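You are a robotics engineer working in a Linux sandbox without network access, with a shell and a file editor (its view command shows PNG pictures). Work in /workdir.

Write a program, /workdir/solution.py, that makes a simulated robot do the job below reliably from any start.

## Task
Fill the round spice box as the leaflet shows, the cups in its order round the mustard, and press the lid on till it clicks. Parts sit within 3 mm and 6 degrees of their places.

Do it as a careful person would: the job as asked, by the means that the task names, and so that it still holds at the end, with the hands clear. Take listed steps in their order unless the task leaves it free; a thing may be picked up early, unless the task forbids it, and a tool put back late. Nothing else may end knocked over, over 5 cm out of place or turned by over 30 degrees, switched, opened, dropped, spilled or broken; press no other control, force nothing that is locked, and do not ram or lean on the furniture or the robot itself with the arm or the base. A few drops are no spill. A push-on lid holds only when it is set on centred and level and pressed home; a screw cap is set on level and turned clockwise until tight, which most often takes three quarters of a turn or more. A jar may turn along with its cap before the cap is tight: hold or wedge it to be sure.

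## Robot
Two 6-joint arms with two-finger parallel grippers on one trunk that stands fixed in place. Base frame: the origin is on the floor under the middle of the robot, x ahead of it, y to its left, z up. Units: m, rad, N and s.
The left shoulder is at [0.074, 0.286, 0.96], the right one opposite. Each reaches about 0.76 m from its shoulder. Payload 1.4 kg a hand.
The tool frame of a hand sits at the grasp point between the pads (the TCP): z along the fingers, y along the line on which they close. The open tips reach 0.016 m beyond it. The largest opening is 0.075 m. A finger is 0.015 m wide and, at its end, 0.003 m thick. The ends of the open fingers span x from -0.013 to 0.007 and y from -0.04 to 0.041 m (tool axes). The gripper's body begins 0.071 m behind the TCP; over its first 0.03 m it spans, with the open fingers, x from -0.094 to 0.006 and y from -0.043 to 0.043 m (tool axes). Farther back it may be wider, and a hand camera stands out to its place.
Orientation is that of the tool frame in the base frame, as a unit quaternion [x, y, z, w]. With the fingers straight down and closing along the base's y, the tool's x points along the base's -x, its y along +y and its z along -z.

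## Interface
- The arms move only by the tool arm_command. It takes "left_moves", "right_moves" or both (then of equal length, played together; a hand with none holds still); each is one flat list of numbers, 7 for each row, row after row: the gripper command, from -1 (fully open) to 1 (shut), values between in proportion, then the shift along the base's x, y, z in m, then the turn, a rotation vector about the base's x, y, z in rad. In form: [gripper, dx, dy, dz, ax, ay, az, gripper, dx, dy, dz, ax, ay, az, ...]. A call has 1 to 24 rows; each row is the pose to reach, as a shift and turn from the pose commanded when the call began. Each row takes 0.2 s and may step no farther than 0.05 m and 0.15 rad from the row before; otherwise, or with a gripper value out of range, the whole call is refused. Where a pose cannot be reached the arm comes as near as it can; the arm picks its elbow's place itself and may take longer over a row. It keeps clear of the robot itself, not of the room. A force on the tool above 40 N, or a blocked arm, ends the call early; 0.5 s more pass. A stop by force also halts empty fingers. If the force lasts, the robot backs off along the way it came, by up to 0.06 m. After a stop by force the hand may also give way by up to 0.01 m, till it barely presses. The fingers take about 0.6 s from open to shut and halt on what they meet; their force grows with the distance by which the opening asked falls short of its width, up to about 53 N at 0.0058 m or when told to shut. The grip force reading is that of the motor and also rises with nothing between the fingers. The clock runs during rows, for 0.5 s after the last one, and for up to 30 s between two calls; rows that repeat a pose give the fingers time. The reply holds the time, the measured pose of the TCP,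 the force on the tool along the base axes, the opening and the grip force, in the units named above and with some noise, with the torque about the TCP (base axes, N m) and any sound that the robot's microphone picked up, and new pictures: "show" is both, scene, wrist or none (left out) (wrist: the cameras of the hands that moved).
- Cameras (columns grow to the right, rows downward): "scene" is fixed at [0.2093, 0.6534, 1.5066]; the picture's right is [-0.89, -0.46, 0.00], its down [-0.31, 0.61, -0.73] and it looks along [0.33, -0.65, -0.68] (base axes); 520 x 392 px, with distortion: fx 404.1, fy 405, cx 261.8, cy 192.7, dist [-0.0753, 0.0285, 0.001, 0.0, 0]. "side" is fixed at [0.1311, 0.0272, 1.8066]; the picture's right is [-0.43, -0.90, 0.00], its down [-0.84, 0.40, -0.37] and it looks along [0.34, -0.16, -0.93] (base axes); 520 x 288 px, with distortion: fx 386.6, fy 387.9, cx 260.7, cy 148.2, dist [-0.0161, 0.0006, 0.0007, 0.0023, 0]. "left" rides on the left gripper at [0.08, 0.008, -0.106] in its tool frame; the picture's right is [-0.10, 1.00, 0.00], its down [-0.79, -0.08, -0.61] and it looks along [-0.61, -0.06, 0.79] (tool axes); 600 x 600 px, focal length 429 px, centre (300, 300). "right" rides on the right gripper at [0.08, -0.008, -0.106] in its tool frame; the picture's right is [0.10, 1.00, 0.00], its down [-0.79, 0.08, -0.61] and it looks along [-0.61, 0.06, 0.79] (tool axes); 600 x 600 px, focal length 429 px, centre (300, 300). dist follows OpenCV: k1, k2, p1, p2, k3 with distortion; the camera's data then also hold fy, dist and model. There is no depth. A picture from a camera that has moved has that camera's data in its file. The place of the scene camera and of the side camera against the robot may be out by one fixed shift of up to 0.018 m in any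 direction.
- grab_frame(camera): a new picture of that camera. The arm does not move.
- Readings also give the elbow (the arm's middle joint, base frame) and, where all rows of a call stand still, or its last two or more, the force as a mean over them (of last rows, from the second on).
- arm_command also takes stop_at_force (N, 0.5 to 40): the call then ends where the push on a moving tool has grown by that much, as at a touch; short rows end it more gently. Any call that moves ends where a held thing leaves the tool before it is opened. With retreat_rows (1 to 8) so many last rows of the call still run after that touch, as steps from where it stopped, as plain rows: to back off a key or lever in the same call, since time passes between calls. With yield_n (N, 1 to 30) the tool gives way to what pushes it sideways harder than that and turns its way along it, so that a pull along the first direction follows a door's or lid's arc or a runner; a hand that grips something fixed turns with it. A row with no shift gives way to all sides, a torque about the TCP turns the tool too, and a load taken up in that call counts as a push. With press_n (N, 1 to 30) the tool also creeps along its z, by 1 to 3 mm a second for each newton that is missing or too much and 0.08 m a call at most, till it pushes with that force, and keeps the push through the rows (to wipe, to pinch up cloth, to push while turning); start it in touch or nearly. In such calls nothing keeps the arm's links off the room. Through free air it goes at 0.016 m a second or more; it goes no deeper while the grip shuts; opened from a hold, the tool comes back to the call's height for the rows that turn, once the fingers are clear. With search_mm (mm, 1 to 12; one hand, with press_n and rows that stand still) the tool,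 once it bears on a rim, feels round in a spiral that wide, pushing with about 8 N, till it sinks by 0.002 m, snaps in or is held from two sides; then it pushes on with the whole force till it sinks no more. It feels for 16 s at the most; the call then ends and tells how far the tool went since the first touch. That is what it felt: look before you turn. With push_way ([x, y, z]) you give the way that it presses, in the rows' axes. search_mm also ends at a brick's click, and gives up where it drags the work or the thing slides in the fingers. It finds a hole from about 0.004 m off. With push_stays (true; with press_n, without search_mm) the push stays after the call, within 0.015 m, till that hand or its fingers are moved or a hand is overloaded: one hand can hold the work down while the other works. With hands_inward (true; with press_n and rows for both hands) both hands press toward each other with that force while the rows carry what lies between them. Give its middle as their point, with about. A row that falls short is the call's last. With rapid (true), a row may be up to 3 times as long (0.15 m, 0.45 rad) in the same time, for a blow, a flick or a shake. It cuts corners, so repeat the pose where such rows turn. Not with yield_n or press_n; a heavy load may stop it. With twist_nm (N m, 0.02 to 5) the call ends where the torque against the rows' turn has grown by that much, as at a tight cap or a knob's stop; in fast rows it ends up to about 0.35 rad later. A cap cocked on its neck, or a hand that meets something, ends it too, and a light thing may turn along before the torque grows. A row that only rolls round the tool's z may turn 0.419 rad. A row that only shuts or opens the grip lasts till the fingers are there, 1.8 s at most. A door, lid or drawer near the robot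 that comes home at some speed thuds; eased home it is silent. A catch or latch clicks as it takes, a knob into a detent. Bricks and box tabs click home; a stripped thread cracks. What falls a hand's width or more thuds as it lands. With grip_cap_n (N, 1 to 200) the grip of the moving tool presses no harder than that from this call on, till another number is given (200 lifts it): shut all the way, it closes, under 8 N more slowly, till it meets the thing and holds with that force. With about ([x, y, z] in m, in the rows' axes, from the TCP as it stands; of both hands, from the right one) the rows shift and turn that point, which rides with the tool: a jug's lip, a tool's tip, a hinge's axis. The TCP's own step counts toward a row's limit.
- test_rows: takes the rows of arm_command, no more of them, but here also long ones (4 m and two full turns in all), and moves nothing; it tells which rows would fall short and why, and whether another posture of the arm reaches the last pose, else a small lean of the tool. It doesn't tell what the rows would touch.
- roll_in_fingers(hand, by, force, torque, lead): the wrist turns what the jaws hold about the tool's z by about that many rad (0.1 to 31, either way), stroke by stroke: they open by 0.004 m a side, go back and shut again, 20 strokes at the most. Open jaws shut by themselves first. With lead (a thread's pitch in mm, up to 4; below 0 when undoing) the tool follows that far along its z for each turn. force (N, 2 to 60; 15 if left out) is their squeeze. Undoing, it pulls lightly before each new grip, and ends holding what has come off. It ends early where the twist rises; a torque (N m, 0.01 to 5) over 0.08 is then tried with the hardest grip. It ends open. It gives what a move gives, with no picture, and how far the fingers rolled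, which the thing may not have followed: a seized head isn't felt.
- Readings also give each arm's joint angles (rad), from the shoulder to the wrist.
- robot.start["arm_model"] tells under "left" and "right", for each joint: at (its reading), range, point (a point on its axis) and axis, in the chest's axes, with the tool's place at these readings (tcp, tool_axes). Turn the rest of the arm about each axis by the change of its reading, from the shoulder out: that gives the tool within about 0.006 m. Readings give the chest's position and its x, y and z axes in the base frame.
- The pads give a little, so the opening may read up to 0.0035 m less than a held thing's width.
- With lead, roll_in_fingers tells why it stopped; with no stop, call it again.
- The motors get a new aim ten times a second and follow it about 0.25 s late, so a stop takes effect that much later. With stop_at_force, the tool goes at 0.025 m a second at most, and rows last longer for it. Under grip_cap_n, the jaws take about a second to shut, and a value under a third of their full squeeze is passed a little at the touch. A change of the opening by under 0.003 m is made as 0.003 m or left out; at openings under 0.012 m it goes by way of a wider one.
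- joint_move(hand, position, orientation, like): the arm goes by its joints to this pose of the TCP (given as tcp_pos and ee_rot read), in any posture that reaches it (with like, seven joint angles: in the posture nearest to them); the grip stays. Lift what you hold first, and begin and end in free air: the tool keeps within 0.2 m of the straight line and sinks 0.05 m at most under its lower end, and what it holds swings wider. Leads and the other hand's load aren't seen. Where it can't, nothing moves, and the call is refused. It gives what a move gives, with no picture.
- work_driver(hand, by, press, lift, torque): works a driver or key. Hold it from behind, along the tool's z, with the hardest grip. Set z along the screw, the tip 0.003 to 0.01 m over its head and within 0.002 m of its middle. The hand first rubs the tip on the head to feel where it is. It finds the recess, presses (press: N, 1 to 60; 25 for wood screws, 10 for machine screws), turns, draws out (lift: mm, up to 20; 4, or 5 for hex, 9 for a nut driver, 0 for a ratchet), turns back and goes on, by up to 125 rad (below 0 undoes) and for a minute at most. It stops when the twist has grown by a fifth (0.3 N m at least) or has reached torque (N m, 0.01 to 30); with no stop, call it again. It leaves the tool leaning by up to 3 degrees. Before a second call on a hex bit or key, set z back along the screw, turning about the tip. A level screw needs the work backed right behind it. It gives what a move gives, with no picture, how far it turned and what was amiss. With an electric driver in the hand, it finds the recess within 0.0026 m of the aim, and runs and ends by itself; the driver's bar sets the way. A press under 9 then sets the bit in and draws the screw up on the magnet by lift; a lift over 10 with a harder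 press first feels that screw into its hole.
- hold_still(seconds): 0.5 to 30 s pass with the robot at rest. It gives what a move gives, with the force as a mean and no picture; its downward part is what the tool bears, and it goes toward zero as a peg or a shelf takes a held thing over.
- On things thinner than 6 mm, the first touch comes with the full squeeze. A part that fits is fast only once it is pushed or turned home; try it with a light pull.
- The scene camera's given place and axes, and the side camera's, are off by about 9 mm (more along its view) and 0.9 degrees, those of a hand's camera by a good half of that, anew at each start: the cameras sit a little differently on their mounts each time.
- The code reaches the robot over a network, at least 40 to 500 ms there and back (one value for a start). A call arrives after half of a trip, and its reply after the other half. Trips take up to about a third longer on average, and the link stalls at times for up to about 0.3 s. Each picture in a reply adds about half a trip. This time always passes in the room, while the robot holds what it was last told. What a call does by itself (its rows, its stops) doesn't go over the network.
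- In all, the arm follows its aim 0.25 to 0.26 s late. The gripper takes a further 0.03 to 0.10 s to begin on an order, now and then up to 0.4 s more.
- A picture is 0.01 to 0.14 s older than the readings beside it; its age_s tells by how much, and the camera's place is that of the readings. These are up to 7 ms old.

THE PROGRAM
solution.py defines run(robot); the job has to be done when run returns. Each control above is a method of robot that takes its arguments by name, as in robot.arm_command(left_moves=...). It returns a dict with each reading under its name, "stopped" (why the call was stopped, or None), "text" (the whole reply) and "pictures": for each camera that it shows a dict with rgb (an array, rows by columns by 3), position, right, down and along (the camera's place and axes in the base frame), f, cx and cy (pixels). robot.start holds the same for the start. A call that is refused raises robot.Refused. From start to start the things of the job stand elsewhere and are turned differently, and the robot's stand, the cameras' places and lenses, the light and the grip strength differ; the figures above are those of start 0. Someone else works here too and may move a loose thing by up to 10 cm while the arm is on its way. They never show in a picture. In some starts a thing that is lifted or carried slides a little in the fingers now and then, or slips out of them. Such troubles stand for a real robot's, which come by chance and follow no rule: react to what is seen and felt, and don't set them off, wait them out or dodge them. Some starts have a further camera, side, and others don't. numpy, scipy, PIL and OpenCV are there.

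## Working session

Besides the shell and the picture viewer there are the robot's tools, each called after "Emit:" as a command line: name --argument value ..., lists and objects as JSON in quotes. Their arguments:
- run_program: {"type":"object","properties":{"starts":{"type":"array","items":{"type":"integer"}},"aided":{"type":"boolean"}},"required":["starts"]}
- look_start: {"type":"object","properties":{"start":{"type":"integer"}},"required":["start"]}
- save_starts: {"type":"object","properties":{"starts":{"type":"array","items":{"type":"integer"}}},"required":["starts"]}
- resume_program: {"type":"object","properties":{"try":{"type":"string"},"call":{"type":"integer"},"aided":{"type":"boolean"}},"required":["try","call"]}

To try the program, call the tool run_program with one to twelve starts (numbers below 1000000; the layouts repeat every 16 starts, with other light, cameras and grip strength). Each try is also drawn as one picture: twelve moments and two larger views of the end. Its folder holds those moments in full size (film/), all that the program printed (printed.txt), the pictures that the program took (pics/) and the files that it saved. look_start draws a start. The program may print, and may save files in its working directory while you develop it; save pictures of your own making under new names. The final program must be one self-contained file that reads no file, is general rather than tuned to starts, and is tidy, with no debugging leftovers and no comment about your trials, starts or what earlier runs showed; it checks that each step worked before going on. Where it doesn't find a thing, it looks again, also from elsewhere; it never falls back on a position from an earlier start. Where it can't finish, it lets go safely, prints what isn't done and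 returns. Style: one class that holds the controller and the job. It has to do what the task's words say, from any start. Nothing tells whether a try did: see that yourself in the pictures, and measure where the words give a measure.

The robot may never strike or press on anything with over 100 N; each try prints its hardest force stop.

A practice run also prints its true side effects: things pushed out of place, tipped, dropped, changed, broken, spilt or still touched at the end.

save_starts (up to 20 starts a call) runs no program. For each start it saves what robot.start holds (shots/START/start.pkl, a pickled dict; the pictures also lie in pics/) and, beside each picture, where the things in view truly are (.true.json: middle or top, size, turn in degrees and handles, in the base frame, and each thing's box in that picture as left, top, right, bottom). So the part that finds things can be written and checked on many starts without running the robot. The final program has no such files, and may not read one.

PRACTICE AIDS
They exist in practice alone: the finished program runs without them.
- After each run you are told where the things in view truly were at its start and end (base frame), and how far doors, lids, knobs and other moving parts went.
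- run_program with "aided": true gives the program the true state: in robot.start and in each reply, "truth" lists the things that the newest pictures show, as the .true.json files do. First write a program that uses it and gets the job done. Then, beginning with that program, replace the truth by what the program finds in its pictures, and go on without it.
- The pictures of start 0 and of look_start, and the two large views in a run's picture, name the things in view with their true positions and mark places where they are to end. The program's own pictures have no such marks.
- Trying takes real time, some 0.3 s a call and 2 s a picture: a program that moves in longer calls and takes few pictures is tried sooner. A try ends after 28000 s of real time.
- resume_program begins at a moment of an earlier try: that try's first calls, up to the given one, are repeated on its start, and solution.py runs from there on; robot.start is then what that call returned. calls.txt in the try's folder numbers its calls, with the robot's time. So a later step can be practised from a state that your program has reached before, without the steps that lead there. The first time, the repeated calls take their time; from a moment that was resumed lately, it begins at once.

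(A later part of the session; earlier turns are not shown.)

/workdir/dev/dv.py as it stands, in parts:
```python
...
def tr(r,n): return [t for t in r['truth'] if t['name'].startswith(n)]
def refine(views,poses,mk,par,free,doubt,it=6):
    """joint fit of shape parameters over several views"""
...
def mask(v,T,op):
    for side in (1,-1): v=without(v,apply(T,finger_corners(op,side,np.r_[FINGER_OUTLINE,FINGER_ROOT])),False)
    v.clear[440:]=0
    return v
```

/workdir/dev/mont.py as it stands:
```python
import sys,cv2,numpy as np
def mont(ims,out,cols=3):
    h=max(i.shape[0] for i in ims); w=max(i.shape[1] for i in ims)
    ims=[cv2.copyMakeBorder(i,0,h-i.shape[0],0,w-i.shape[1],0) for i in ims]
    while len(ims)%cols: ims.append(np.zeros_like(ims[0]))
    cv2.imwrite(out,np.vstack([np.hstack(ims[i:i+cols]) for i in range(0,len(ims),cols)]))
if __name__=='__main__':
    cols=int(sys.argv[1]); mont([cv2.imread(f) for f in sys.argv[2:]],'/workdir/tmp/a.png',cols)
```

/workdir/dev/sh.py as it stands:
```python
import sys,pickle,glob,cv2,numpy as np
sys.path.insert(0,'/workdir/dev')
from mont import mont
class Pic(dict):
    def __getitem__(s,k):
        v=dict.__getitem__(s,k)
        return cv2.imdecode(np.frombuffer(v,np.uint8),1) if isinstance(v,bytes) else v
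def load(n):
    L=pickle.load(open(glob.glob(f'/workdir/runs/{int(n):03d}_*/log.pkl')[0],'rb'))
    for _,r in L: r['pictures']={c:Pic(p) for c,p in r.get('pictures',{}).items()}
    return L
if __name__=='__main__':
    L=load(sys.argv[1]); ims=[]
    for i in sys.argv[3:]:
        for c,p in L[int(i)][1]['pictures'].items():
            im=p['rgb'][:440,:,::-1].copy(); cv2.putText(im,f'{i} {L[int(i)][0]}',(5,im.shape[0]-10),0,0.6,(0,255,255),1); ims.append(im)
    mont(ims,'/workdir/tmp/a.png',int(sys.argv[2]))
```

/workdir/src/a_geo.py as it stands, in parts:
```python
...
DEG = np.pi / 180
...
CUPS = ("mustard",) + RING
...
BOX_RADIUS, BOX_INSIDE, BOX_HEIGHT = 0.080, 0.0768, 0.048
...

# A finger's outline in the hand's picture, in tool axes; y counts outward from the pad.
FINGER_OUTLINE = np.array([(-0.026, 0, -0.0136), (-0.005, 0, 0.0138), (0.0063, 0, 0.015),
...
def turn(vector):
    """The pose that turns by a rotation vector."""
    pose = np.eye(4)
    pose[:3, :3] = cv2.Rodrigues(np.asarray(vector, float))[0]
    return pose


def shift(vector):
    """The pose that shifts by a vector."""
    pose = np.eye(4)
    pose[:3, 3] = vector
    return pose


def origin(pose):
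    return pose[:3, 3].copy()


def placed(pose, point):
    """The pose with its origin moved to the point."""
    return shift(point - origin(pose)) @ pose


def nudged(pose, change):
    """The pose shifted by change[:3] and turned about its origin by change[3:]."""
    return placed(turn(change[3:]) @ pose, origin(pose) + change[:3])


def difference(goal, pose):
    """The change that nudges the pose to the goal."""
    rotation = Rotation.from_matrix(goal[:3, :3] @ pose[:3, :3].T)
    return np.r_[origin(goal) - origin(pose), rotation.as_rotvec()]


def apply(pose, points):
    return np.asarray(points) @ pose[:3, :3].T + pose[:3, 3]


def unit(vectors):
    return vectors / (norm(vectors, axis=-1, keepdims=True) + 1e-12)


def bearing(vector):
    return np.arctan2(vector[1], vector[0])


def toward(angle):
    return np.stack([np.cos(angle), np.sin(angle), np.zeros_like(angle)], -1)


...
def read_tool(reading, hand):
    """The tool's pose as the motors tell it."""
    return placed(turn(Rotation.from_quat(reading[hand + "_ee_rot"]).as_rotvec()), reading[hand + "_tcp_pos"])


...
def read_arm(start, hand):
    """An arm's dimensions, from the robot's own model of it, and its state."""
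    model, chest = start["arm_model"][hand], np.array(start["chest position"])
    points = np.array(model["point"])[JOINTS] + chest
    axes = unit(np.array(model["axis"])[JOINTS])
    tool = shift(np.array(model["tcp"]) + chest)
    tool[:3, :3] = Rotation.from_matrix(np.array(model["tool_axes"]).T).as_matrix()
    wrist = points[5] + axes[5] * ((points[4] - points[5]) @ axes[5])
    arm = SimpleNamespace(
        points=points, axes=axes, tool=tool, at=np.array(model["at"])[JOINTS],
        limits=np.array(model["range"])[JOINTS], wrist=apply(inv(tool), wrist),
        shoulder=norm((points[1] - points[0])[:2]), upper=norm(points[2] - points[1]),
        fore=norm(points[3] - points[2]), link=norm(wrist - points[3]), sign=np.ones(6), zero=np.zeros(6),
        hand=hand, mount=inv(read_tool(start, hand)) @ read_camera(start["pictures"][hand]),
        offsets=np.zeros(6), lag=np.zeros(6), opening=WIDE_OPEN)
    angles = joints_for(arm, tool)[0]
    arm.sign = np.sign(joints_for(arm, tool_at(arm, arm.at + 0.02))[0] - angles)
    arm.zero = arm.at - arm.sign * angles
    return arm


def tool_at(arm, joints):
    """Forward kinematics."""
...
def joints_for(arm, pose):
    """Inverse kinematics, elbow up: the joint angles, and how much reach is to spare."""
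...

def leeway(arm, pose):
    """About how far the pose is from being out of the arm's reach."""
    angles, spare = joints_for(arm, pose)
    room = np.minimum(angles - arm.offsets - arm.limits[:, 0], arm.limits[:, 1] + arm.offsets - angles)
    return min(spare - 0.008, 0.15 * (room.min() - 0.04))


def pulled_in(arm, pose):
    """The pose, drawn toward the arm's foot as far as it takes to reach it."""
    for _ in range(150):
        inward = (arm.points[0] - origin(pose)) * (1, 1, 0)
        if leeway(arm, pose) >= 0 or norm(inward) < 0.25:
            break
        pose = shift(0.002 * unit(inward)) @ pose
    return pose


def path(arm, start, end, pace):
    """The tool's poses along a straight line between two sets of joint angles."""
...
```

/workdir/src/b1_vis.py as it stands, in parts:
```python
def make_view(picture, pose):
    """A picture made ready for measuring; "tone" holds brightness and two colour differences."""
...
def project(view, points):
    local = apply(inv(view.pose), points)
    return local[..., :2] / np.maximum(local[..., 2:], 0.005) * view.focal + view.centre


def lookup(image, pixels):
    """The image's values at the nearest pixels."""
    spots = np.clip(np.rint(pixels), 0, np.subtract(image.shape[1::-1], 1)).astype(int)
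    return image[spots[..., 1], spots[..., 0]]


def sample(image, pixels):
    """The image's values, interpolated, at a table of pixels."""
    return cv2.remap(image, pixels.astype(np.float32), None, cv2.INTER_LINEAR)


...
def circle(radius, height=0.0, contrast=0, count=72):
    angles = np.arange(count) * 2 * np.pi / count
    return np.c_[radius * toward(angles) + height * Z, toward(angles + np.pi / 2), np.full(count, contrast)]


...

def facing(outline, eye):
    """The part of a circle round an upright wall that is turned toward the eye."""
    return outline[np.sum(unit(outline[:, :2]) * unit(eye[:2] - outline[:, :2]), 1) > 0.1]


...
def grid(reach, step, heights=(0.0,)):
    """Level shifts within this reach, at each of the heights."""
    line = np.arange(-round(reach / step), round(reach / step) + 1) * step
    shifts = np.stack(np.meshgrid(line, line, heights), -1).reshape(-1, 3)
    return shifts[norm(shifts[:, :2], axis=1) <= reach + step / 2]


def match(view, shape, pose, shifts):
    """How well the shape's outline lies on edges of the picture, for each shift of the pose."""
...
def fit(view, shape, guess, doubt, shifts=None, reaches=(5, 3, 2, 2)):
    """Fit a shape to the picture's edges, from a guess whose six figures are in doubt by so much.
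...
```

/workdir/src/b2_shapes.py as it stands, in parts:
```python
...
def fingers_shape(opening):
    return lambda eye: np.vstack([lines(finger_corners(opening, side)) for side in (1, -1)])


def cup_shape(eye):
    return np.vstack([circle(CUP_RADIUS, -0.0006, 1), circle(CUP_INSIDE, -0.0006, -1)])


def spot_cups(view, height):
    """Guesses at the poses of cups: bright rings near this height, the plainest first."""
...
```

```bash
cd /workdir; python3 - <<'E'
s=open('dev/sh.py').read()
s=s.replace("""    L=pickle.load(open(glob.glob(f'/workdir/runs/{int(n):03d}_*/log.pkl')[0],'rb'))""","""    a,b=(str(n)+'_*').split('_')[:2]
    L=pickle.load(open(glob.glob(f'/workdir/runs/{int(a):03d}_start{b}/log.pkl')[0],'rb'))""")
open('dev/sh.py','w').write(s)
E
cat >> dev/dv.py <<'E'
SURV=['9_100']+['10_%d'%s for s in (101,102,103,105,107,109,110)]
def finger_mount(rs,h,mount):
    V=[make_view(r['pictures'][h],mount) for r in rs]; fs=fingers_shape(0.075)
    sh=grid(0.02,0.001,np.arange(-0.018,0.0181,0.003))@mount[:3,:3].T
    g=shift(sh[sum(match(v,fs,np.eye(4),sh) for v in V[:3]).argmax()])
    F=np.array([origin(fit(v,fs,g,[.003]*3+[.0001]*3).pose) for v in V])
    return shift(-np.median(F,0))@mount,F
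E
cat > tmp/t6.py <<'E'
import sys,time; sys.path.insert(0,'dev')
from dv import *
D={}
for n in SURV:
    L=load(n); st=L[0][1]; M={}
    for h in ('left','right'):
        arm=read_arm(st,h); rs=[r for t,r in L[1:] if h in r['pictures']]
        M[h],F=finger_mount(rs,h,arm.mount); print(n,h,origin(arm.mount)*1000,origin(M[h])*1000,F.std(0)*1000)
    det=[]
    for k,r in enumerate(rs):
        T=read_tool(r,h); v=mask(make_view(r['pictures'][h],T@M[h]),T,0.075)
        for g in spot_cups(v,0.78):
            f=fit(v,cup_shape,g,[.01,.01,.01,.05,.05,.001])
            if f.support<0.5 or f.seen<0.7: continue
            t=min([t for t in r['truth'] if t['name'].endswith('cup')],key=lambda t:norm(t['centre'][:2]-origin(f.pose)[:2]))
            inner=apply(f.pose,grid(0.016,0.002)); px=project(v,inner); c=np.median(lookup(v.rgb,px)[lookup(v.clear,px)>0],0)
            px=project(v,apply(f.pose,circle(0.022)[:,:3])); w=np.median(lookup(v.rgb,px)[lookup(v.clear,px)>0],0)
            det.append(dict(k=k,name=t['name'],true=np.array(t['centre'])+0.018*Z,cam=inv(v.pose)@f.pose,T=T,sup=f.support,seen=f.seen,c=c,w=w,p=origin(f.pose)))
    D[n]=(M,det)
pickle.dump(D,open('tmp/det.pkl','wb'))
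E
python3 tmp/t6.py; cat > tmp/t7.py <<'E'
import sys,time; sys.path.insert(0,'dev')
from dv import *
D=pickle.load(open('tmp/det.pkl','rb'))
for n,(M,det) in D.items():
    e=np.array([d['p']-d['true'] for d in det])*1000; print(n,len(det),e.mean(0),abs(e).max(0))
A=[d for M,det in D.values() for d in det]
for name in sorted({d['name'] for d in A}):
    c=np.array([np.log(d['c']+5)-np.log(d['w']+5) for d in A if d['name']==name]); f=np.c_[c[:,0],c[:,0]-c[:,1],c[:,1]-c[:,2]]
    print(name.ljust(18),len(c),f.mean(0),f.std(0),f.min(0),f.max(0))
E
python3 tmp/t7.py
```

```text
9_100 left [  73.52    8.15 -100.12] [  92.12   13.76 -113.4 ] [0.02 0.01 0.03]
9_100 right [  79.52   -8.51 -105.45] [ 74.73 -10.12 -98.93] [0.08 0.04 0.07]
10_101 left [  78.86    8.6  -106.47] [  88.45    5.   -102.96] [0.03 0.02 0.05]
10_101 right [  79.9    -8.44 -105.43] [  84.67  -12.62 -108.81] [0.06 0.02 0.08]
10_102 left [  79.26    9.09 -106.77] [  80.71    8.61 -106.99] [0.01 0.01 0.06]
10_102 right [  79.33   -8.76 -105.34] [  80.19   -5.45 -104.43] [0.05 0.02 0.04]
10_103 left [  79.06    6.94 -106.54] [  86.54    6.49 -111.29] [0.03 0.02 0.22]
10_103 right [  80.5    -7.79 -105.59] [  75.48   -7.34 -103.71] [0.05 0.02 0.06]
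10_105 left [  79.6     6.97 -106.94] [ 76.3    6.64 -96.13] [0.04 0.01 0.1 ]
10_105 right [  79.01   -7.13 -105.51] [  87.04   -7.9  -117.8 ] [0.07 0.04 0.17]
10_107 left [  80.15    8.88 -106.58] [  80.02   11.37 -102.52] [0.04 0.02 0.08]
10_107 right [  78.95   -8.55 -105.39] [  84.54   -3.99 -110.  ] [0.05 0.02 0.05]
10_109 left [  78.79    7.2  -106.56] [ 73.11   6.93 -93.89] [0.05 0.02 0.07]
10_109 right [  80.09   -7.65 -105.39] [ 74.09  -9.89 -99.21] [0.05 0.02 0.07]
10_110 left [  81.26    6.83 -104.91] [  68.92    3.29 -103.83] [0.04 0.02 0.09]
10_110 right [  79.76   -7.5  -105.7 ] [  74.27  -10.89 -103.66] [0.07 0.03 0.06]
9_100 31 [-3.72  0.85  1.7 ] [8.21 5.01 5.49]
10_101 43 [0.9  1.11 3.86] [11.51  9.24 20.79]
10_102 35 [ 1.95 -0.82  4.08] [ 5.4   7.41 10.77]
10_103 31 [-1.67  1.18  2.32] [10.5   6.66  7.73]
10_105 35 [-6.38 -0.55 -0.3 ] [15.52  6.72 13.42]
10_107 41 [-5.76 -4.11 -1.04] [11.49 17.16 14.33]
10_109 34 [-0.73 -0.4   3.31] [7.05 6.91 6.75]
10_110 41 [1.35 1.37 4.01] [ 4.46  7.51 11.12]
chana dal cup      32 [-0.43  0.37  0.47] [0.16 0.02 0.04] [-0.8   0.33  0.4 ] [-0.07  0.4   0.61]
chilli powder cup  61 [-0.41  0.69  0.06] [0.12 0.08 0.03] [-0.77  0.58  0.01] [-0.19  0.89  0.12]
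cumin cup          13 [-0.9   0.19  0.25] [0.11 0.04 0.09] [-1.11  0.13  0.15] [-0.76  0.25  0.4 ]
fennel cup         48 [-0.67 -0.12  0.37] [0.1  0.01 0.05] [-1.08 -0.14  0.29] [-0.47 -0.1   0.57]
mustard cup        76 [-1.22  0.03 -0.  ] [0.11 0.02 0.01] [-1.48 -0.02 -0.04] [-0.89  0.06  0.03]
turmeric cup       27 [-0.31  0.27  0.83] [0.17 0.02 0.12] [-0.58  0.22  0.66] [0.07 0.31 1.07]
urad dal cup       34 [-0.21  0.03  0.1 ] [0.09 0.01 0.02] [-0.37  0.01  0.07] [-0.05  0.06  0.14]
```

```bash
cd /workdir; cat > src/b3_cal.py <<'E'


def solve_calibration(arm, sightings):
    """The joint offsets and camera mount with which all sightings of each cup agree, at one height.

    A sighting is a cup's name, the joints' readings, and the cup's place in the camera's axes.
    Gives these, the height, and the typical disagreement that is left.
    """
    names = np.array([name for name, _, _ in sightings])

    def mounted(figures):
        return turn(figures[6:9]) @ arm.mount

    def places(figures):
        cameras = [tool_at(arm, joints + figures[:6]) @ mounted(figures) for _, joints, _ in sightings]
        points = np.array([apply(camera, sighting[2]) for camera, sighting in zip(cameras, sightings)])
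        return points, unit(points - [origin(camera) for camera in cameras])

    def errors(figures):
        points, rays = places(figures)
        depths = (points[:, 2] - figures[9]) / rays[:, 2]
        level = points - rays * depths[:, None]
        apart = level - np.c_[figures[10:].reshape(-1, 2), np.full(len(CUPS), figures[9])][[CUPS.index(n) for n in names]]
        return np.c_[np.cross(apart, rays), depths / 5]

    def residuals(figures):
        return np.r_[errors(figures).ravel() / 0.0005, figures[:6] / (2 * DEG), figures[6:9] / (0.7 * DEG)]

    first = places(np.zeros(9))[0]
    spots = [np.median(first[names == name, :2], 0) if name in names else (0, 0) for name in CUPS]
    figures = np.r_[np.zeros(9), np.median(first[:, 2]), np.ravel(spots)]
    for scale in (8, 2):
        figures = least_squares(residuals, figures, loss="cauchy", f_scale=scale, x_scale=0.01).x
    return figures[:6], mounted(figures), figures[9], np.median(norm(errors(figures), axis=1)), figures
E
cat > tmp/t8.py <<'E'
import sys,time; sys.path.insert(0,'dev')
from dv import *
D=pickle.load(open('tmp/det.pkl','rb')); C={}
for n,(M,det) in D.items():
    arm=read_arm(load(n)[0][1],'right'); arm.mount=M['right']
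    nm=lambda d:[c for c in CUPS if d['name'].startswith(c)][0]
    S=[(nm(d),joints_for(arm,d['T'])[0],origin(d['cam'])) for d in det]
    t=time.time(); off,m,z,e,f=solve_calibration(arm,S); t=time.time()-t
    tru={nm(d):d['true'] for d in det}; est={c:f[10:].reshape(-1,2)[CUPS.index(c)] for c in tru}
    a=np.median([bearing(tru[c]-arm.points[0])-bearing(est[c]-arm.points[0][:2]) for c in tru])
    E=np.array([apply(turn(Z*a),np.r_[est[c],0]-arm.points[0])[:2]+arm.points[0][:2]-tru[c][:2] for c in tru])*1000
    off[0]+=a; C[n]=(off,m)
    print(n,'off',off/DEG,'rot',f[6:9]/DEG,'z %.1f res %.2f'%(z*1000-780,e*1000),E.mean(0),E.std(0),round(t,1))
pickle.dump(C,open('tmp/cal.pkl','wb'))
E
python3 tmp/t8.py
```

```text
9_100 off [ 0.08  0.08  0.8  -0.93  0.67  2.36] rot [-0.2  -1.5   0.05] z -2.4 res 0.71 [-1.12  0.07] [0.72 0.23] 0.8
10_101 off [ 0.04  0.01  0.14  1.85 -0.15 -2.87] rot [ 0.38 -0.3   0.15] z 2.9 res 0.71 [-9.03 -0.45] [0.34 0.28] 1.5
10_102 off [-0.29  0.41  0.53  2.37 -0.57  0.57] rot [ 0.12 -1.15  0.05] z -0.7 res 0.60 [-13.91   0.29] [0.64 0.58] 1.0
10_103 off [ 0.83 -0.28  0.67 -0.7   1.34 -2.42] rot [ 0.19 -0.61 -0.15] z 1.4 res 0.65 [ 0.52 -0.39] [0.81 0.98] 0.9
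10_105 off [-0.38  0.61  0.63 -3.12 -0.8   1.2 ] rot [-0.47 -0.82  0.59] z -7.6 res 0.67 [ 6.25 -3.01] [ 3.24 10.1 ] 1.9
10_107 off [ 0.64 -0.5  -0.22 -3.13  0.39 -0.43] rot [-0.35 -0.82  0.35] z 4.7 res 1.13 [14.15  3.81] [0.83 0.67] 4.4
10_109 off [-0.24  0.08  0.76  0.16 -0.8  -3.39] rot [ 0.06 -0.4   0.62] z -0.8 res 0.88 [-5.75 -0.35] [0.61 0.57] 1.2
10_110 off [-0.67  0.55 -0.    1.79 -0.85 -0.77] rot [-0.53 -1.03  0.15] z 0.1 res 0.69 [-7.74 -2.42] [0.83 0.47] 1.4
```

```bash
cd /workdir; cat > tmp/t9.py <<'E'
import sys,time; sys.path.insert(0,'dev')
from dv import *
D=pickle.load(open('tmp/det.pkl','rb')); C={}; ALL=[]
for n,(M,det) in D.items():
    arm=read_arm(load(n)[0][1],'right'); arm.mount=M['right']
    Q=[joints_for(arm,d['T'])[0] for d in det]; tru=np.array([d['true'] for d in det])
    def err(f):
        m=nudged(np.eye(4),f[6:12])@arm.mount
        cams=[tool_at(arm,q+f[:6])@m for q in Q]; P=np.array([apply(c,origin(d['cam'])) for c,d in zip(cams,det)]); R=P-[origin(c) for c in cams]; rays=unit(R)
        e=P-tru; return np.c_[np.cross(e,rays),(e*rays).sum(1)/5],R
    for sig in (1e-4,5e-3):
        f=least_squares(lambda f:np.r_[err(f)[0].ravel()/5e-4,f[:6]/.05,f[6:9]/sig,f[9:]/.012],np.zeros(12),loss='soft_l1',x_scale=.01).x
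        e,R=err(f); dT=np.array([difference(tool_at(arm,q+f[:6]),d['T']) for q,d in zip(Q,det)])
        print(n,f[:6]/DEG,f[6:9]*1000,f[9:]/DEG,'res %.2f'%(np.median(norm(e,axis=1))*1000),'tcp',dT[:,:3].mean(0)*1000,dT[:,:3].std(0)*1000)
        if sig<1e-3: C[n]=(f[:6],nudged(np.eye(4),f[6:12])@arm.mount)
    ALL+=[(-unit(r)[2],norm(r),x[3]*5/norm(r)*100,d['sup'],d['seen']) for r,x,d in zip(R,e,det)]
A=np.array(ALL)
for lo,hi in ((0,.5),(.5,.6),(.6,.7),(.7,.8),(.8,.9),(.9,1)):
    a=A[(A[:,0]>lo)&(A[:,0]<=hi)]; print(lo,len(a),np.median(a,0),a[:,2].std())
pickle.dump(C,open('tmp/cal.pkl','wb'))
E
python3 tmp/t9.py
```

```text
9_100 [ 0.15 -0.32  0.77 -0.92  0.79  2.44] [-0.6   0.01  0.01] [-0.18 -1.04 -0.15] res 0.77 tcp [ 0.43  0.29 -1.12] [1.12 0.63 0.23]
9_100 [ 0.12 -0.44  0.87 -0.92  0.75  2.16] [-1.76  0.42  0.75] [-0.11 -0.7   0.09] res 0.69 tcp [ 0.14  0.01 -0.73] [1.05 0.56 0.2 ]
10_101 [-0.02 -0.2   0.67 -0.23 -0.01 -3.03] [-1.91 -0.01  0.08] [0.09 1.34 0.31] res 1.54 tcp [-1.71 -2.04 -1.33] [1.35 0.7  0.47]
10_101 [ 0.01 -0.91  1.28 -0.53 -0.03 -2.57] [-2.95 -0.32  3.22] [ 0.18  1.84 -0.11] res 1.28 tcp [-2.43 -1.58  1.04] [1.39 0.65 0.73]
10_102 [-0.48 -0.87  1.81 -1.   -0.78 -0.23] [-1.66 -0.01  0.45] [-0.42  1.08  0.18] res 2.58 tcp [-3.55 -1.24 -1.59] [1.17 0.6  0.73]
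10_102 [-0.45 -2.43  3.07 -1.6  -0.83  0.06] [-3.27  0.14  7.21] [-0.01  2.02  0.  ] res 1.68 tcp [-5.14 -0.64  3.56] [1.97 0.87 1.54]
10_103 [ 0.85 -0.33  0.91 -0.89  1.27 -2.49] [-0.2  -0.01 -0.  ] [ 0.29 -0.47  0.34] res 0.82 tcp [-0.18  0.96 -1.59] [1.24 0.67 1.  ]
10_103 [ 0.88 -0.25  0.86 -0.84  1.31 -2.05] [-1.56 -0.51 -0.17] [ 0.24  0.05 -0.09] res 0.72 tcp [-0.25  1.33 -1.9 ] [1.07 0.58 0.97]
10_105 [-0.43  0.25 -0.18 -0.59 -0.65  0.71] [ 0.09 -0.01 -0.08] [-0.81 -2.07  0.93] res 1.63 tcp [ 2.94 -0.83 -1.19] [0.37 0.5  0.77]
10_105 [-0.42  0.95 -0.7  -0.38 -0.61  1.56] [ 0.77 -1.25 -3.54] [-1.1  -2.34  0.1 ] res 1.39 tcp [ 3.59 -0.38 -3.8 ] [0.86 0.68 1.13]
10_107 [ 0.38 -0.49  1.16 -2.13  0.04  0.05] [ 0.25 -0.   -0.11] [-0.03 -1.48  0.06] res 2.93 tcp [ 3.12  3.44 -1.82] [0.89 0.68 0.76]
10_107 [ 0.28  0.75  0.16 -1.63 -0.01  0.04] [ 2.41  0.07 -5.48] [-0.12 -2.51  0.  ] res 2.19 tcp [ 4.21  3.05 -6.24] [0.66 0.82 1.32]
10_109 [-0.23 -0.48  1.2  -1.03 -0.73 -3.3 ] [-1.69 -0.02  0.02] [0.12 0.81 0.58] res 1.23 tcp [-0.49 -1.66 -1.77] [1.55 0.71 0.22]
10_109 [-0.27 -0.72  1.43 -1.13 -0.76 -2.66] [-3.06 -0.67  1.18] [ 0.03  1.27 -0.1 ] res 1.04 tcp [-0.94 -1.54 -1.07] [1.43 0.56 0.31]
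10_110 [-0.7   0.    0.5   0.14 -0.81 -0.89] [-1.53  0.    0.05] [-0.74  0.32 -0.07] res 1.37 tcp [-1.72 -4.01 -1.9 ] [0.89 0.49 0.53]
10_110 [-0.7  -0.31  0.76  0.06 -0.8  -0.94] [-2.74 -0.07  1.63] [-0.8   0.7  -0.05] res 1.24 tcp [-2.14 -4.18 -0.82] [1.03 0.54 0.66]
0 6 [ 0.49  0.31 -0.56  0.93  0.9 ] 2.773060464044262
0.5 18 [ 0.57  0.27 -0.62  0.84  0.99] 0.6785261598131134
0.6 68 [ 0.65  0.25 -0.77  0.96  1.  ] 0.8323446770709266
0.7 45 [ 0.76  0.24 -0.64  0.94  1.  ] 1.1364197980562316
0.8 95 [ 0.86  0.21 -0.58  1.    1.  ] 0.7463383303315844
0.9 59 [ 0.94  0.21 -0.49  0.97  1.  ] 0.8206684024037096
```

```bash
cd /workdir; cat > tmp/t9.py <<'E'
import sys,time; sys.path.insert(0,'dev')
from dv import *
D=pickle.load(open('tmp/det.pkl','rb')); C={}; ALL=[]
for n,(M,det) in D.items():
    arm=read_arm(load(n)[0][1],'right'); arm.mount=M['right']
    det=[d for d in det if d['seen']>0.85]
    K=sorted({d['k'] for d in det}); Q={d['k']:joints_for(arm,d['T'])[0] for d in det}; tru=np.array([d['true'] for d in det]); T0={k:tool_at(arm,Q[k]) for k in K}
    def err(f):
        m=nudged(np.eye(4),f[6:12])@arm.mount; cam={}
        for k in K:
            q=Q[k]; g=np.array([0,f[18]*np.sin(q[1]),f[19]*np.sin(q[1]+q[2]-.24),f[20]*np.sin(q[1]+q[2]+q[3]),0,0])
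            T=tool_at(arm,q+f[:6]+g+f[23:29]*(q-[0,.5,1.4,1.2,1.57,0])); T=placed(T,origin(T)+f[21]*(origin(T0[k])-origin(T)))
            cam[k]=shift(f[12:15]+arm.points[0])@turn(f[15:18])@shift(-arm.points[0])@T@m
        P=np.array([apply(cam[d['k']],origin(d['cam'])*1.006*(1,1,1+f[22])) for d in det]); R=P-[origin(cam[d['k']]) for d in det]; rays=unit(R)
        e=P-tru; return np.c_[np.cross(e,rays),(e*rays).sum(1)/5],R
    print(n)
    for name,ex in (('t',[]),('mount',[6,7,8]),('base',[15,16]),('sag',[18,19,20]),('alpha',[21]),('f',[22]),('gain',range(23,29))):
        idx=[0,1,2,3,4,5,9,10,11,12,13,14]+list(ex); sig=np.r_[[.05]*6,[.005]*3,[.012]*3,[.02]*3,[.03]*3,[.03]*3,1,.03,[.03]*6][idx]
        def full(x): f=np.zeros(29); f[idx]=x; return f
        f=full(least_squares(lambda x:np.r_[err(full(x))[0].ravel()/5e-4,x/sig],np.zeros(len(idx)),loss='soft_l1',f_scale=2,x_scale=sig).x)
        e,R=err(f)
        print('  ',name.ljust(6),'res %.2f'%(np.median(norm(e,axis=1))*1000),f[list(ex)]*1000,*((f[:6]/DEG,f[9:12]/DEG,f[12:15]*1000) if not ex else ()))
        if not ex: C[n]=(f[:6],nudged(np.eye(4),f[6:12])@arm.mount,f[12:15])
pickle.dump(C,open('tmp/cal.pkl','wb'))
E
python3 tmp/t9.py
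```

```text
9_100
   t      res 0.76 [] [ 0.53  0.02  0.95 -1.16  0.74  2.45] [-0.11 -1.13  0.11] [ 1.3  -2.82  3.58]
   mount  res 0.60 [-1.74  0.09  0.21]
   base   res 0.72 [-0.96  9.56]
   sag    res 0.56 [ 8.36 29.37 12.99]
   alpha  res 0.78 [222.09]
   f      res 0.64 [9.19]
   gain   res 0.57 [12.26 15.57 -3.47 -6.88  0.12  2.23]
10_101
   t      res 0.62 [] [ 0.04 -0.08  0.4   1.54 -0.11 -3.16] [ 0.32 -0.07  0.47] [ 8.76  0.64 -1.55]
   mount  res 0.57 [-1.05 -0.5  -0.67]
   base   res 0.61 [-4.2   1.21]
   sag    res 0.67 [11.87 -0.84 11.81]
   alpha  res 0.60 [54.61]
   f      res 0.55 [3.93]
   gain   res 0.68 [ 3.34  5.01 -5.73 -8.64 -3.75  0.34]
10_102
   t      res 0.63 [] [ 0.15  0.13  0.94  1.92 -0.61  0.5 ] [ 0.19 -0.79  0.08] [13.43 -3.29  1.58]
   mount  res 0.57 [-1.17  0.12  1.19]
   base   res 0.65 [2.66 0.4 ]
   sag    res 0.66 [  6.49 -13.66   0.83]
   alpha  res 0.63 [145.94]
   f      res 0.55 [8.04]
   gain   res 0.59 [ 3.99 15.12 10.66 11.07  6.96 -0.27]
10_103
   t      res 0.76 [] [ 0.51 -0.46  0.92 -1.03  1.55 -2.61] [ 0.04 -0.36  0.29] [-0.68  3.69 -0.43]
   mount  res 0.50 [-1.63 -0.28 -0.01]
   base   res 0.60 [ 4.72 18.11]
   sag    res 0.60 [-1.09 46.77  8.71]
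   alpha  res 0.78 [-183.67]
   f      res 0.56 [8.19]
   gain   res 0.55 [13.4   7.55 -6.43 -5.06 -2.27 -1.95]
10_105
   t      res 0.60 [] [-0.31  0.17  0.74 -3.11 -0.86  1.04] [-0.47 -0.68  0.66] [-7.99 -2.    5.51]
   mount  res 0.60 [-0.66 -0.47  0.59]
   base   res 0.51 [ -1.96 -10.71]
   sag    res 0.54 [ 15.5  -14.07   6.66]
   alpha  res 0.57 [53.12]
   f      res 0.59 [3.64]
   gain   res 0.50 [ 4.86 21.33  7.19  3.3   3.11  1.14]
10_107
   t      res 1.46 [] [ 0.16 -1.88  1.18 -3.94  0.43 -0.47] [-0.2  -0.59  0.36] [-15.26   0.15  -8.28]
   mount  res 1.47 [-0.68 -0.75 -1.85]
   base   res 1.79 [-6.45 24.27]
   sag    res 0.77 [ 18.57 -36.6   97.86]
   alpha  res 1.56 [-126.31]
   f      res 1.43 [-0.76]
   gain   res 0.74 [  1.49  15.04 -13.59 -82.71   1.02   2.17]
10_109
   t      res 0.82 [] [-0.19 -0.01  1.01 -0.38 -0.66 -3.38] [ 0.19 -0.06  0.59] [4.06 1.   2.37]
   mount  res 0.82 [-1.67 -0.85 -0.32]
   base   res 0.82 [-13.26  17.09]
   sag    res 0.81 [-4.07 21.65 -2.81]
   alpha  res 0.90 [407.08]
   f      res 0.72 [8.53]
   gain   res 0.70 [14.27  6.2   1.85  9.71 -2.72 -4.61]
10_110
   t      res 0.82 [] [-0.18 -0.01 -0.01  1.99 -0.77 -0.96] [-0.54 -0.99  0.37] [ 7.93 -0.87 -3.31]
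   mount  res 0.59 [-1.34 -0.37 -1.35]
   base   res 0.80 [-3.01  9.64]
   sag    res 0.68 [10.21 22.78 23.91]
   alpha  res 0.72 [302.95]
   f      res 0.74 [4.99]
   gain   res 0.56 [  9.08   6.66 -13.13 -22.48  -2.27   2.7 ]
```

```bash
cd /workdir; python3 - <<'E'
s=open('src/b1_vis.py').read()
s=s.replace('''def facing(''','''def rounded(outline, eye, radius):
    """The contour, on the eye's right, of a rod of this radius along the outline (below 0: on its left)."""
    return np.c_[outline[:, :3] + radius * unit(np.cross(outline[:, 3:6], eye - outline[:, :3])), outline[:, 3:]]


def facing(''')
open('src/b1_vis.py','w').write(s)
s=open('src/a_geo.py').read()
s=s.replace('''# A finger's outline''','''# The spices beside the steel of their cups, as logarithms: red, red over green, green over blue.
COLOURS = {"mustard": (-1.2, 0.03, 0.0), "urad dal": (-0.2, 0.03, 0.1), "chilli": (-0.4, 0.69, 0.06),
           "turmeric": (-0.3, 0.27, 0.8), "chana dal": (-0.45, 0.37, 0.47), "fennel": (-0.7, -0.12, 0.37),
           "cumin": (-0.85, 0.19, 0.25)}

# A finger's outline''')
open('src/a_geo.py','w').write(s)
E
cat >> src/b2_shapes.py <<'E'


def colour_at(view, points):
    """The logarithm of the typical colour at these points."""
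    pixels = project(view, points)
    pixels = pixels[lookup(view.clear, pixels) >= lookup(view.clear, pixels).max()]
    return np.log(np.median(lookup(view.rgb, pixels), 0) + 5)


def spice_in(view, pose):
    """The name of the spice in the cup at this pose."""
    red, green, blue = (colour_at(view, apply(pose, grid(0.016, 0.002)))
                        - colour_at(view, apply(pose, circle(0.022)[:, :3])))
    return min(CUPS, key=lambda name: norm(np.subtract((red, red - green, green - blue), COLOURS[name]) * (0.2, 2, 1)))
E
cat > src/b3_cal.py <<'E'


def solve_calibration(arm, sightings):
    """Set the arm's joint errors and camera mount so that all sightings of a cup agree, at one height.

    A sighting is a cup's name, the joint angles as read, and the cup's place in the camera's axes.
    Gives the height of the cups' rims, and the typical disagreement that is left.
    """
    cups = np.array([CUPS.index(name) for name, _, _ in sightings])
    postures, posture_of = np.unique([joints for _, joints, _ in sightings], axis=0, return_inverse=True)
    local = np.array([point for _, _, point in sightings])
    mount, arm.middle = arm.mount, postures.mean(0)
    doubt = np.r_[0.001, [2 * DEG] * 5, 0.01, 0.015, 0.015, 0.03, 0.01, 0.005, [0.7 * DEG] * 3]

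    def places(figures):
        arm.offsets, arm.gains, arm.mount = figures[:6], figures[6:12], turn(figures[12:15]) @ mount
        cameras = np.array([true_tool(arm, joints) @ arm.mount for joints in postures])[posture_of.ravel()]
        rays = np.einsum("nij,nj->ni", cameras[:, :3, :3], local)
        return cameras[:, :3, 3] + rays, unit(rays)

    def errors(figures):
        points, rays = places(figures)
        apart = points - np.c_[figures[16:].reshape(-1, 2)[cups], np.full(len(cups), figures[15])]
        return np.c_[np.cross(apart, rays), np.sum(apart * rays, 1) / 5]

    first = places(np.zeros(15))[0]
    spots = [np.median(first[cups == cup, :2], 0) if cup in cups else (0, 0) for cup in range(len(CUPS))]
    figures = np.r_[np.zeros(15), np.median(first[:, 2]), np.ravel(spots)]
    for scale in (8, 2):
        figures = least_squares(lambda trial: np.r_[errors(trial).ravel() / 0.0005, trial[:15] / doubt],
                                figures, loss="cauchy", f_scale=scale, x_scale=0.01, max_nfev=60).x
    return figures[15], np.median(norm(errors(figures), axis=1))
E
python3 - <<'E'
s=open('/workdir/src/a_geo.py').read()
i=s.index('def leeway'); j=s.index('def pulled_in')
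s=s[:i]+'''def true_tool(arm, joints):
    """Where the tool truly is when the joints read these angles."""
    return arm.stand @ tool_at(arm, joints + arm.offsets + arm.gains * (joints - arm.middle))


def readings_for(arm, pose):
    """The angles that the joints read when the tool truly is at this pose."""
    angles = joints_for(arm, inv(arm.stand) @ pose)[0]
    return (angles - arm.offsets + arm.gains * arm.middle) / (1 + arm.gains)


def leeway(arm, pose):
    """About how far the pose is from being out of the arm's reach."""
    angles = readings_for(arm, pose)
    room = np.minimum(angles - arm.limits[:, 0], arm.limits[:, 1] - angles).min()
    return min(joints_for(arm, inv(arm.stand) @ pose)[1] - 0.008, 0.15 * (room - 0.04))


'''+s[j:]
s=s.replace("offsets=np.zeros(6), lag","stand=np.eye(4), offsets=np.zeros(6), gains=np.zeros(6), middle=np.zeros(6),\n        lag")
open('/workdir/src/a_geo.py','w').write(s)
E
cat >> dev/dv.py <<'E'
def cview(arm,r):
    h=arm.hand; T=true_tool(arm,joints_for(arm,read_tool(r,h))[0])
    v=mask(make_view(r['pictures'][h],T@arm.mount),T,r[h+'_opening']); v.tool=T; return v
def calib(L,h,idx):
    arm=read_arm(L[0][1],h); rs=[L[i][1] for i in idx]; arm.mount=finger_mount(rs,h,placed(arm.mount,np.array([.08,.008 if h=='left' else -.008,-.106])))[0]; S=[]; TR=[]
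    for r in rs:
        v=cview(arm,r)
        for g in spot_cups(v,0.78):
            f=fit(v,cup_shape,g,[.01,.01,.01,.05,.05,.001])
            if f.support>0.5 and f.seen>0.8:
                n=spice_in(v,f.pose); S.append((n,joints_for(arm,read_tool(r,h))[0],origin(inv(v.pose)@f.pose))); TR.append(np.array(tr(r,n)[0]['centre'])+0.018*Z)
    z,e=solve_calibration(arm,S)
    Pts=np.array([apply(true_tool(arm,q)@arm.mount,p) for _,q,p in S])
    f=least_squares(lambda f:(apply(shift(f[:3])@turn(Z*f[3]),Pts)-TR).ravel(),np.zeros(4),loss='soft_l1',f_scale=5e-4).x
    arm.stand=shift(f[:3])@turn(Z*f[3]); print(len(S),'res %.2f'%(e*1000),arm.offsets/DEG,arm.gains*1000)
    return arm
def arms(): return pickle.load(open('/workdir/tmp/arms.pkl','rb'))
E
cat > tmp/t10.py <<'E'
import sys,time; sys.path.insert(0,'dev')
from dv import *
A={}
A['5']=calib(load(5),'right',range(2,24))
for n in SURV:
    L=load(n); A[n]=calib(L,'right',[i for i,(t,r) in enumerate(L) if t in('sweep','cal') and 'right' in r['pictures']])
pickle.dump(A,open('tmp/arms.pkl','wb'))
E
python3 tmp/t10.py
cat > tmp/t11.py <<'E'
import sys,time; sys.path.insert(0,'dev')
from dv import *
arm=arms()['5']; L=load(7)
def mk(p): return lambda eye: np.vstack([rounded(circle(p[0]-p[2],-p[2],1),eye,p[2]),rounded(circle(p[1]+p[3],-p[3],-1),eye,-p[3])])
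V=[];Ps=[];Tr=[]
for i,(t,r) in enumerate(L):
    if t.split(' ')[0] in('over','near','grip'):
        v=cview(arm,r); c=np.array(tr(r,t.split(' ',1)[1])[0]['centre'])+0.018*Z
        f=fit(v,cup_shape,shift(c),[.005]*3+[.01,.01,.001],grid(0.006,0.001)); V.append(v);Ps.append(f.pose);Tr.append(c)
print(np.array([origin(p)-c for p,c in zip(Ps,Tr)]).mean(0)*1000)
p,Ps=refine(V,Ps,mk,[.024,.020,.001,.001],[1,2,3],[.005]*3+[.002,.002,.001])
print(p*1000); E=np.array([difference(p,shift(c)) for p,c in zip(Ps,Tr)])*1000; print(E.mean(0),E.std(0))
E
python3 tmp/t11.py
```

```text
105 res 0.64 [-0.   -0.37  1.61 -2.03  0.2  -2.08] [ -7.11 -10.95  -8.72   2.39   2.47   0.24]
26 res 0.62 [-0.   -1.43  1.65 -0.54  0.66  2.42] [ 3.5  10.34 -5.22 -7.11  1.08 -2.63]
31 res 0.61 [-0.   -1.16  1.99  1.01 -0.16 -3.02] [ 4.09  4.62 -5.83 -0.21 -2.02 -1.17]
30 res 0.59 [-0.   -0.29  1.41  1.85 -0.59  0.59] [ 0.01  6.31  2.61  7.29  5.99 -0.34]
28 res 0.58 [ 0.   -1.75  2.21 -0.96  1.42 -2.43] [ 6.41  4.91 -8.03 -4.71 -2.67 -2.74]
33 res 0.51 [ 0.   -0.23  0.8  -2.6  -0.8   1.44] [-1.3  11.58  2.39  0.56  4.27  0.26]
32 res 0.69 [ 0.   -2.17 -5.79  3.41  0.51  0.02] [ -3.8   12.83 -13.66 -77.86   1.65   2.47]
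28 res 0.64 [-0.   -0.12  2.55 -1.2  -1.   -3.19] [ 7.6  -2.11 -2.49 10.53 -2.84 -2.92]
29 res 0.58 [-0.   -1.49  0.65  3.05 -0.74 -0.96] [ 10.25   6.72 -14.21 -20.72   1.5    2.91]
[-0.61  0.56  0.94]
[24.   20.29  0.31  0.22]
[ 0.39  0.75 -0.15  2.63 -7.91  0.  ] [1.11 1.22 0.6  5.99 4.15 0.  ]
```

```bash
cd /workdir; sed -i 's/^CUP_RADIUS, CUP_INSIDE, CUP_HEIGHT, CUP_SEAT = .*/CUP_RADIUS, CUP_INSIDE, CUP_HEIGHT, CUP_SEAT = 0.024, 0.0203, 0.036, -0.008/' src/a_geo.py; sed -i 's/circle(CUP_RADIUS, -0.0006, 1), circle(CUP_INSIDE, -0.0006, -1)/circle(CUP_RADIUS, 0, 1), circle(CUP_INSIDE, 0, -1)/' src/b2_shapes.py
cat > tmp/t12.py <<'E'
import sys,time; sys.path.insert(0,'dev')
from dv import *
D=pickle.load(open('tmp/det.pkl','rb'))
for n in ('10_107','10_102'):
    M,det=D[n]; arm=read_arm(load(n)[0][1],'right')
    for k in sorted({d['k'] for d in det}):
        ds=[d for d in det if d['k']==k]
        if len(ds)<3: continue
        T=ds[0]['T']
        def f(x):
            c=nudged(T,x)@M['right']; P=apply(c,[origin(d['cam'])*1.006 for d in ds]); r=unit(P-origin(c)); e=P-[d['true'] for d in ds]; return np.c_[np.cross(e,r),(e*r).sum(1)/5].ravel()/5e-4
        s=least_squares(f,np.zeros(6),loss='soft_l1',x_scale=.01)
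        print(n,k,len(ds),joints_for(arm,T)[0],s.x[:3]*1000,s.x[3:]/DEG,'%.1f'%np.sqrt(np.mean(s.fun**2)))
E
python3 tmp/t12.py
```

```text
10_107 1 6 [0.18 0.71 1.05 1.37 1.57 0.  ] [ 0.21  2.54 -1.45] [ 0.65 -3.99  0.1 ] 0.9
10_107 3 4 [ 0.37  0.5   1.69  0.8   1.64 -1.22] [-2.37  7.62  3.96] [ 1.03 -3.96  0.11] 0.1
10_107 4 4 [ 0.13  0.72  1.29  1.09  1.26 -0.84] [0.4  3.42 0.49] [ 0.24 -3.99  0.28] 0.1
10_107 5 4 [0.21 1.07 0.71 1.49 1.57 0.01] [ 0.16  1.91 -4.  ] [ 0.75 -4.47  0.16] 0.8
10_107 6 6 [0.2  0.28 1.98 0.48 1.57 0.01] [-4.49  2.15  2.56] [ 0.3  -3.22  0.05] 0.2
10_107 7 4 [0.3  0.75 1.21 1.12 1.91 0.84] [0.15 3.47 1.17] [ 0.92 -4.21 -0.02] 0.1
10_107 8 4 [0.04 0.52 1.66 0.81 1.51 1.23] [-0.19 -0.03  3.04] [-0.34 -4.29  0.22] 0.1
10_107 9 3 [ 0.06  1.05  0.86  1.28  1.22 -0.15] [-0.7   0.16 -2.72] [-0.15 -4.03 -0.04] 0.2
10_107 10 3 [0.36 1.06 0.84 1.29 1.92 0.16] [20.86  4.84 -6.23] [ 1.37 19.83 -0.18] 0.1
10_102 0 4 [-0.35  0.71  1.07  1.37  1.57 -0.  ] [ 2.23  1.47 -2.53] [ 1.86  1.48 -0.36] 0.2
10_102 1 4 [0.18 0.71 1.07 1.36 1.56 0.01] [ 0.03 -0.91 -2.09] [-0.59  1.77 -0.56] 0.3
10_102 3 3 [ 0.17  0.46  1.73  0.78  1.65 -1.22] [-1.43 -1.87 -4.31] [ 0.35  2.53 -0.28] 0.2
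10_102 4 4 [-0.09  0.69  1.35  1.07  1.25 -0.84] [ 0.42  2.94 -0.92] [ 0.52  2.27 -0.32] 0.2
10_102 5 3 [-0.    1.06  0.73  1.46  1.57  0.01] [25.59 -0.12 -3.74] [-0.01 19.72 -0.64] 0.2
10_102 6 5 [-0.    0.24  1.97  0.51  1.58  0.01] [ 0.08  0.   -5.04] [ 0.79  2.35 -0.13] 0.2
10_102 7 4 [0.08 0.71 1.31 1.08 1.88 0.84] [ 0.97 -2.35 -1.81] [ 0.16  2.61 -0.5 ] 0.2
10_102 8 3 [-0.18  0.48  1.72  0.79  1.52  1.23] [ 0.64  1.62 -3.77] [ 0.79  2.98 -0.18] 0.1
10_102 10 3 [0.15 1.02 0.94 1.25 1.91 0.17] [22.17 -1.73 -8.09] [-0.72 25.77 -0.61] 0.2
```

```bash
cd /workdir
sed -i 's/0.01, 0.015, 0.015, 0.03, 0.01, 0.005/0.01, 0.015, 0.015, 0.04, 0.015, 0.005/' src/b3_cal.py; python3 tmp/t10.py
cat > tmp/t13.py <<'E'
import sys,time; sys.path.insert(0,'dev')
from dv import *
arm=arms()['5']; L=load(7)
def mk(p):
    def s(eye):
        return np.vstack([circle(p[0],0,-1,120),circle(p[1],0,0,120),facing(circle(p[2],p[3],0,120),eye),facing(circle(p[4],p[5],0,120),eye)])
    return s
rim=lambda eye:circle(BOX_INSIDE,0,-1,160)
rr,zz=np.meshgrid(np.arange(.066,.092,.0002),np.arange(.006,-.056,-.0002)); acc={k:np.zeros(rr.shape+(2,)) for k in range(3)}
for i,(t,r) in enumerate(L):
    if t.split(' ')[0] in('box','done') and i!=5:
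        v=cview(arm,r); c=np.array(tr(r,'round')[0]['centre'])+0.024*Z
        f=fit(v,rim,shift(c),[.003]*3+[.005,.005,.001],grid(0.004,0.001,(-.002,0,.002))); print(i,difference(f.pose,shift(c))*1000,round(f.support,2))
        eye=apply(inv(f.pose),origin(v.pose)); e=bearing(eye)
        mag=np.hypot(*[norm(s,axis=-1) for s in v.slopes]); mag=mag/(mag+.03)
        for a in np.arange(-180,180,3):
            k=0 if abs(a)<60 else 1 if abs(a)<120 else 2
            px=project(v,apply(f.pose,rr[...,None]*toward(e+a*DEG)+zz[...,None]*Z)); w=lookup(v.clear,px)
            acc[k][...,0]+=w*sample(mag,px); acc[k][...,1]+=w
ims=[cv2.resize(cv2.applyColorMap(np.clip(a[...,0]/(a[...,1]+1)*400,0,255).astype(np.uint8),cv2.COLORMAP_TURBO),None,fx=2,fy=2) for a in acc.values()]
for im in ims:
    for z in range(0,-56,-10): cv2.putText(im,'_%d'%z,(0,int((6-z)*10)),0,.4,(255,255,255))
    for x in (70,80,90): cv2.putText(im,'|%d'%x,(int((x-66)*10)-2,12),0,.4,(255,255,255))
mont(ims,'tmp/a.png',3)
E
python3 tmp/t13.py
```

```text
107 res 0.61 [ 0.   -0.28  1.2  -1.9   0.15 -2.11] [-6.28 -9.38 -4.53  3.34  3.6  -0.51]
26 res 0.53 [-0.   -1.41  1.38 -0.46  0.66  2.37] [ 4.78 12.61 -2.23 -7.22  1.29 -2.29]
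31 res 0.59 [-0.   -1.04  1.49  1.21 -0.17 -3.15] [ 4.68  6.18 -2.46 -0.8  -2.38 -1.28]
30 res 0.51 [-0.   -0.25  1.14  1.86 -0.59  0.6 ] [ 0.95  9.51  6.88  8.    7.31 -0.23]
28 res 0.53 [ 0.   -1.71  1.97 -0.9   1.42 -2.48] [ 7.74  6.52 -5.64 -5.1  -3.03 -2.8 ]
33 res 0.42 [ 0.   -0.23  0.61 -2.59 -0.82  1.44] [-0.09 14.29  5.83  1.52  4.51  0.17]
32 res 0.68 [ 0.   -2.27 -6.09  3.64  0.52 -0.06] [ -2.04  15.67 -11.52 -79.19   1.15   1.72]
28 res 0.61 [-0.   -0.21  2.36 -1.14 -0.97 -3.28] [ 8.9   0.61  0.35 10.35 -3.47 -2.38]
29 res 0.54 [-0.   -1.23  0.55  2.78 -0.77 -0.94] [ 12.14   8.79  -9.82 -17.48   1.88   3.22]
3 [ 2.1   1.93  0.25  2.82  3.68 -0.  ] 0.74
11 [ 1.06  0.2   2.2   2.07  0.68 -0.  ] 0.65
37 [-1.02  1.41  2.61 -0.35 -2.4  -0.  ] 0.75
63 [-2.05  2.97  1.63  1.29  1.26  0.  ] 0.79
90 [-0.3   3.08  2.23  3.55  2.33  0.  ] 0.93
117 [ 4.38  1.69  1.5  -1.35 -0.67  0.  ] 0.53
143 [ 0.05  1.41  1.87 10.24  3.95 -0.  ] 0.94
170 [-1.59  1.76  1.97  6.69 -3.1  -0.  ] 0.79
197 [ 1.6   0.34  1.42 12.31 -3.67  0.  ] 0.94
199 [ 1.99  1.    2.91  3.45  1.06 -0.  ] 0.86
```

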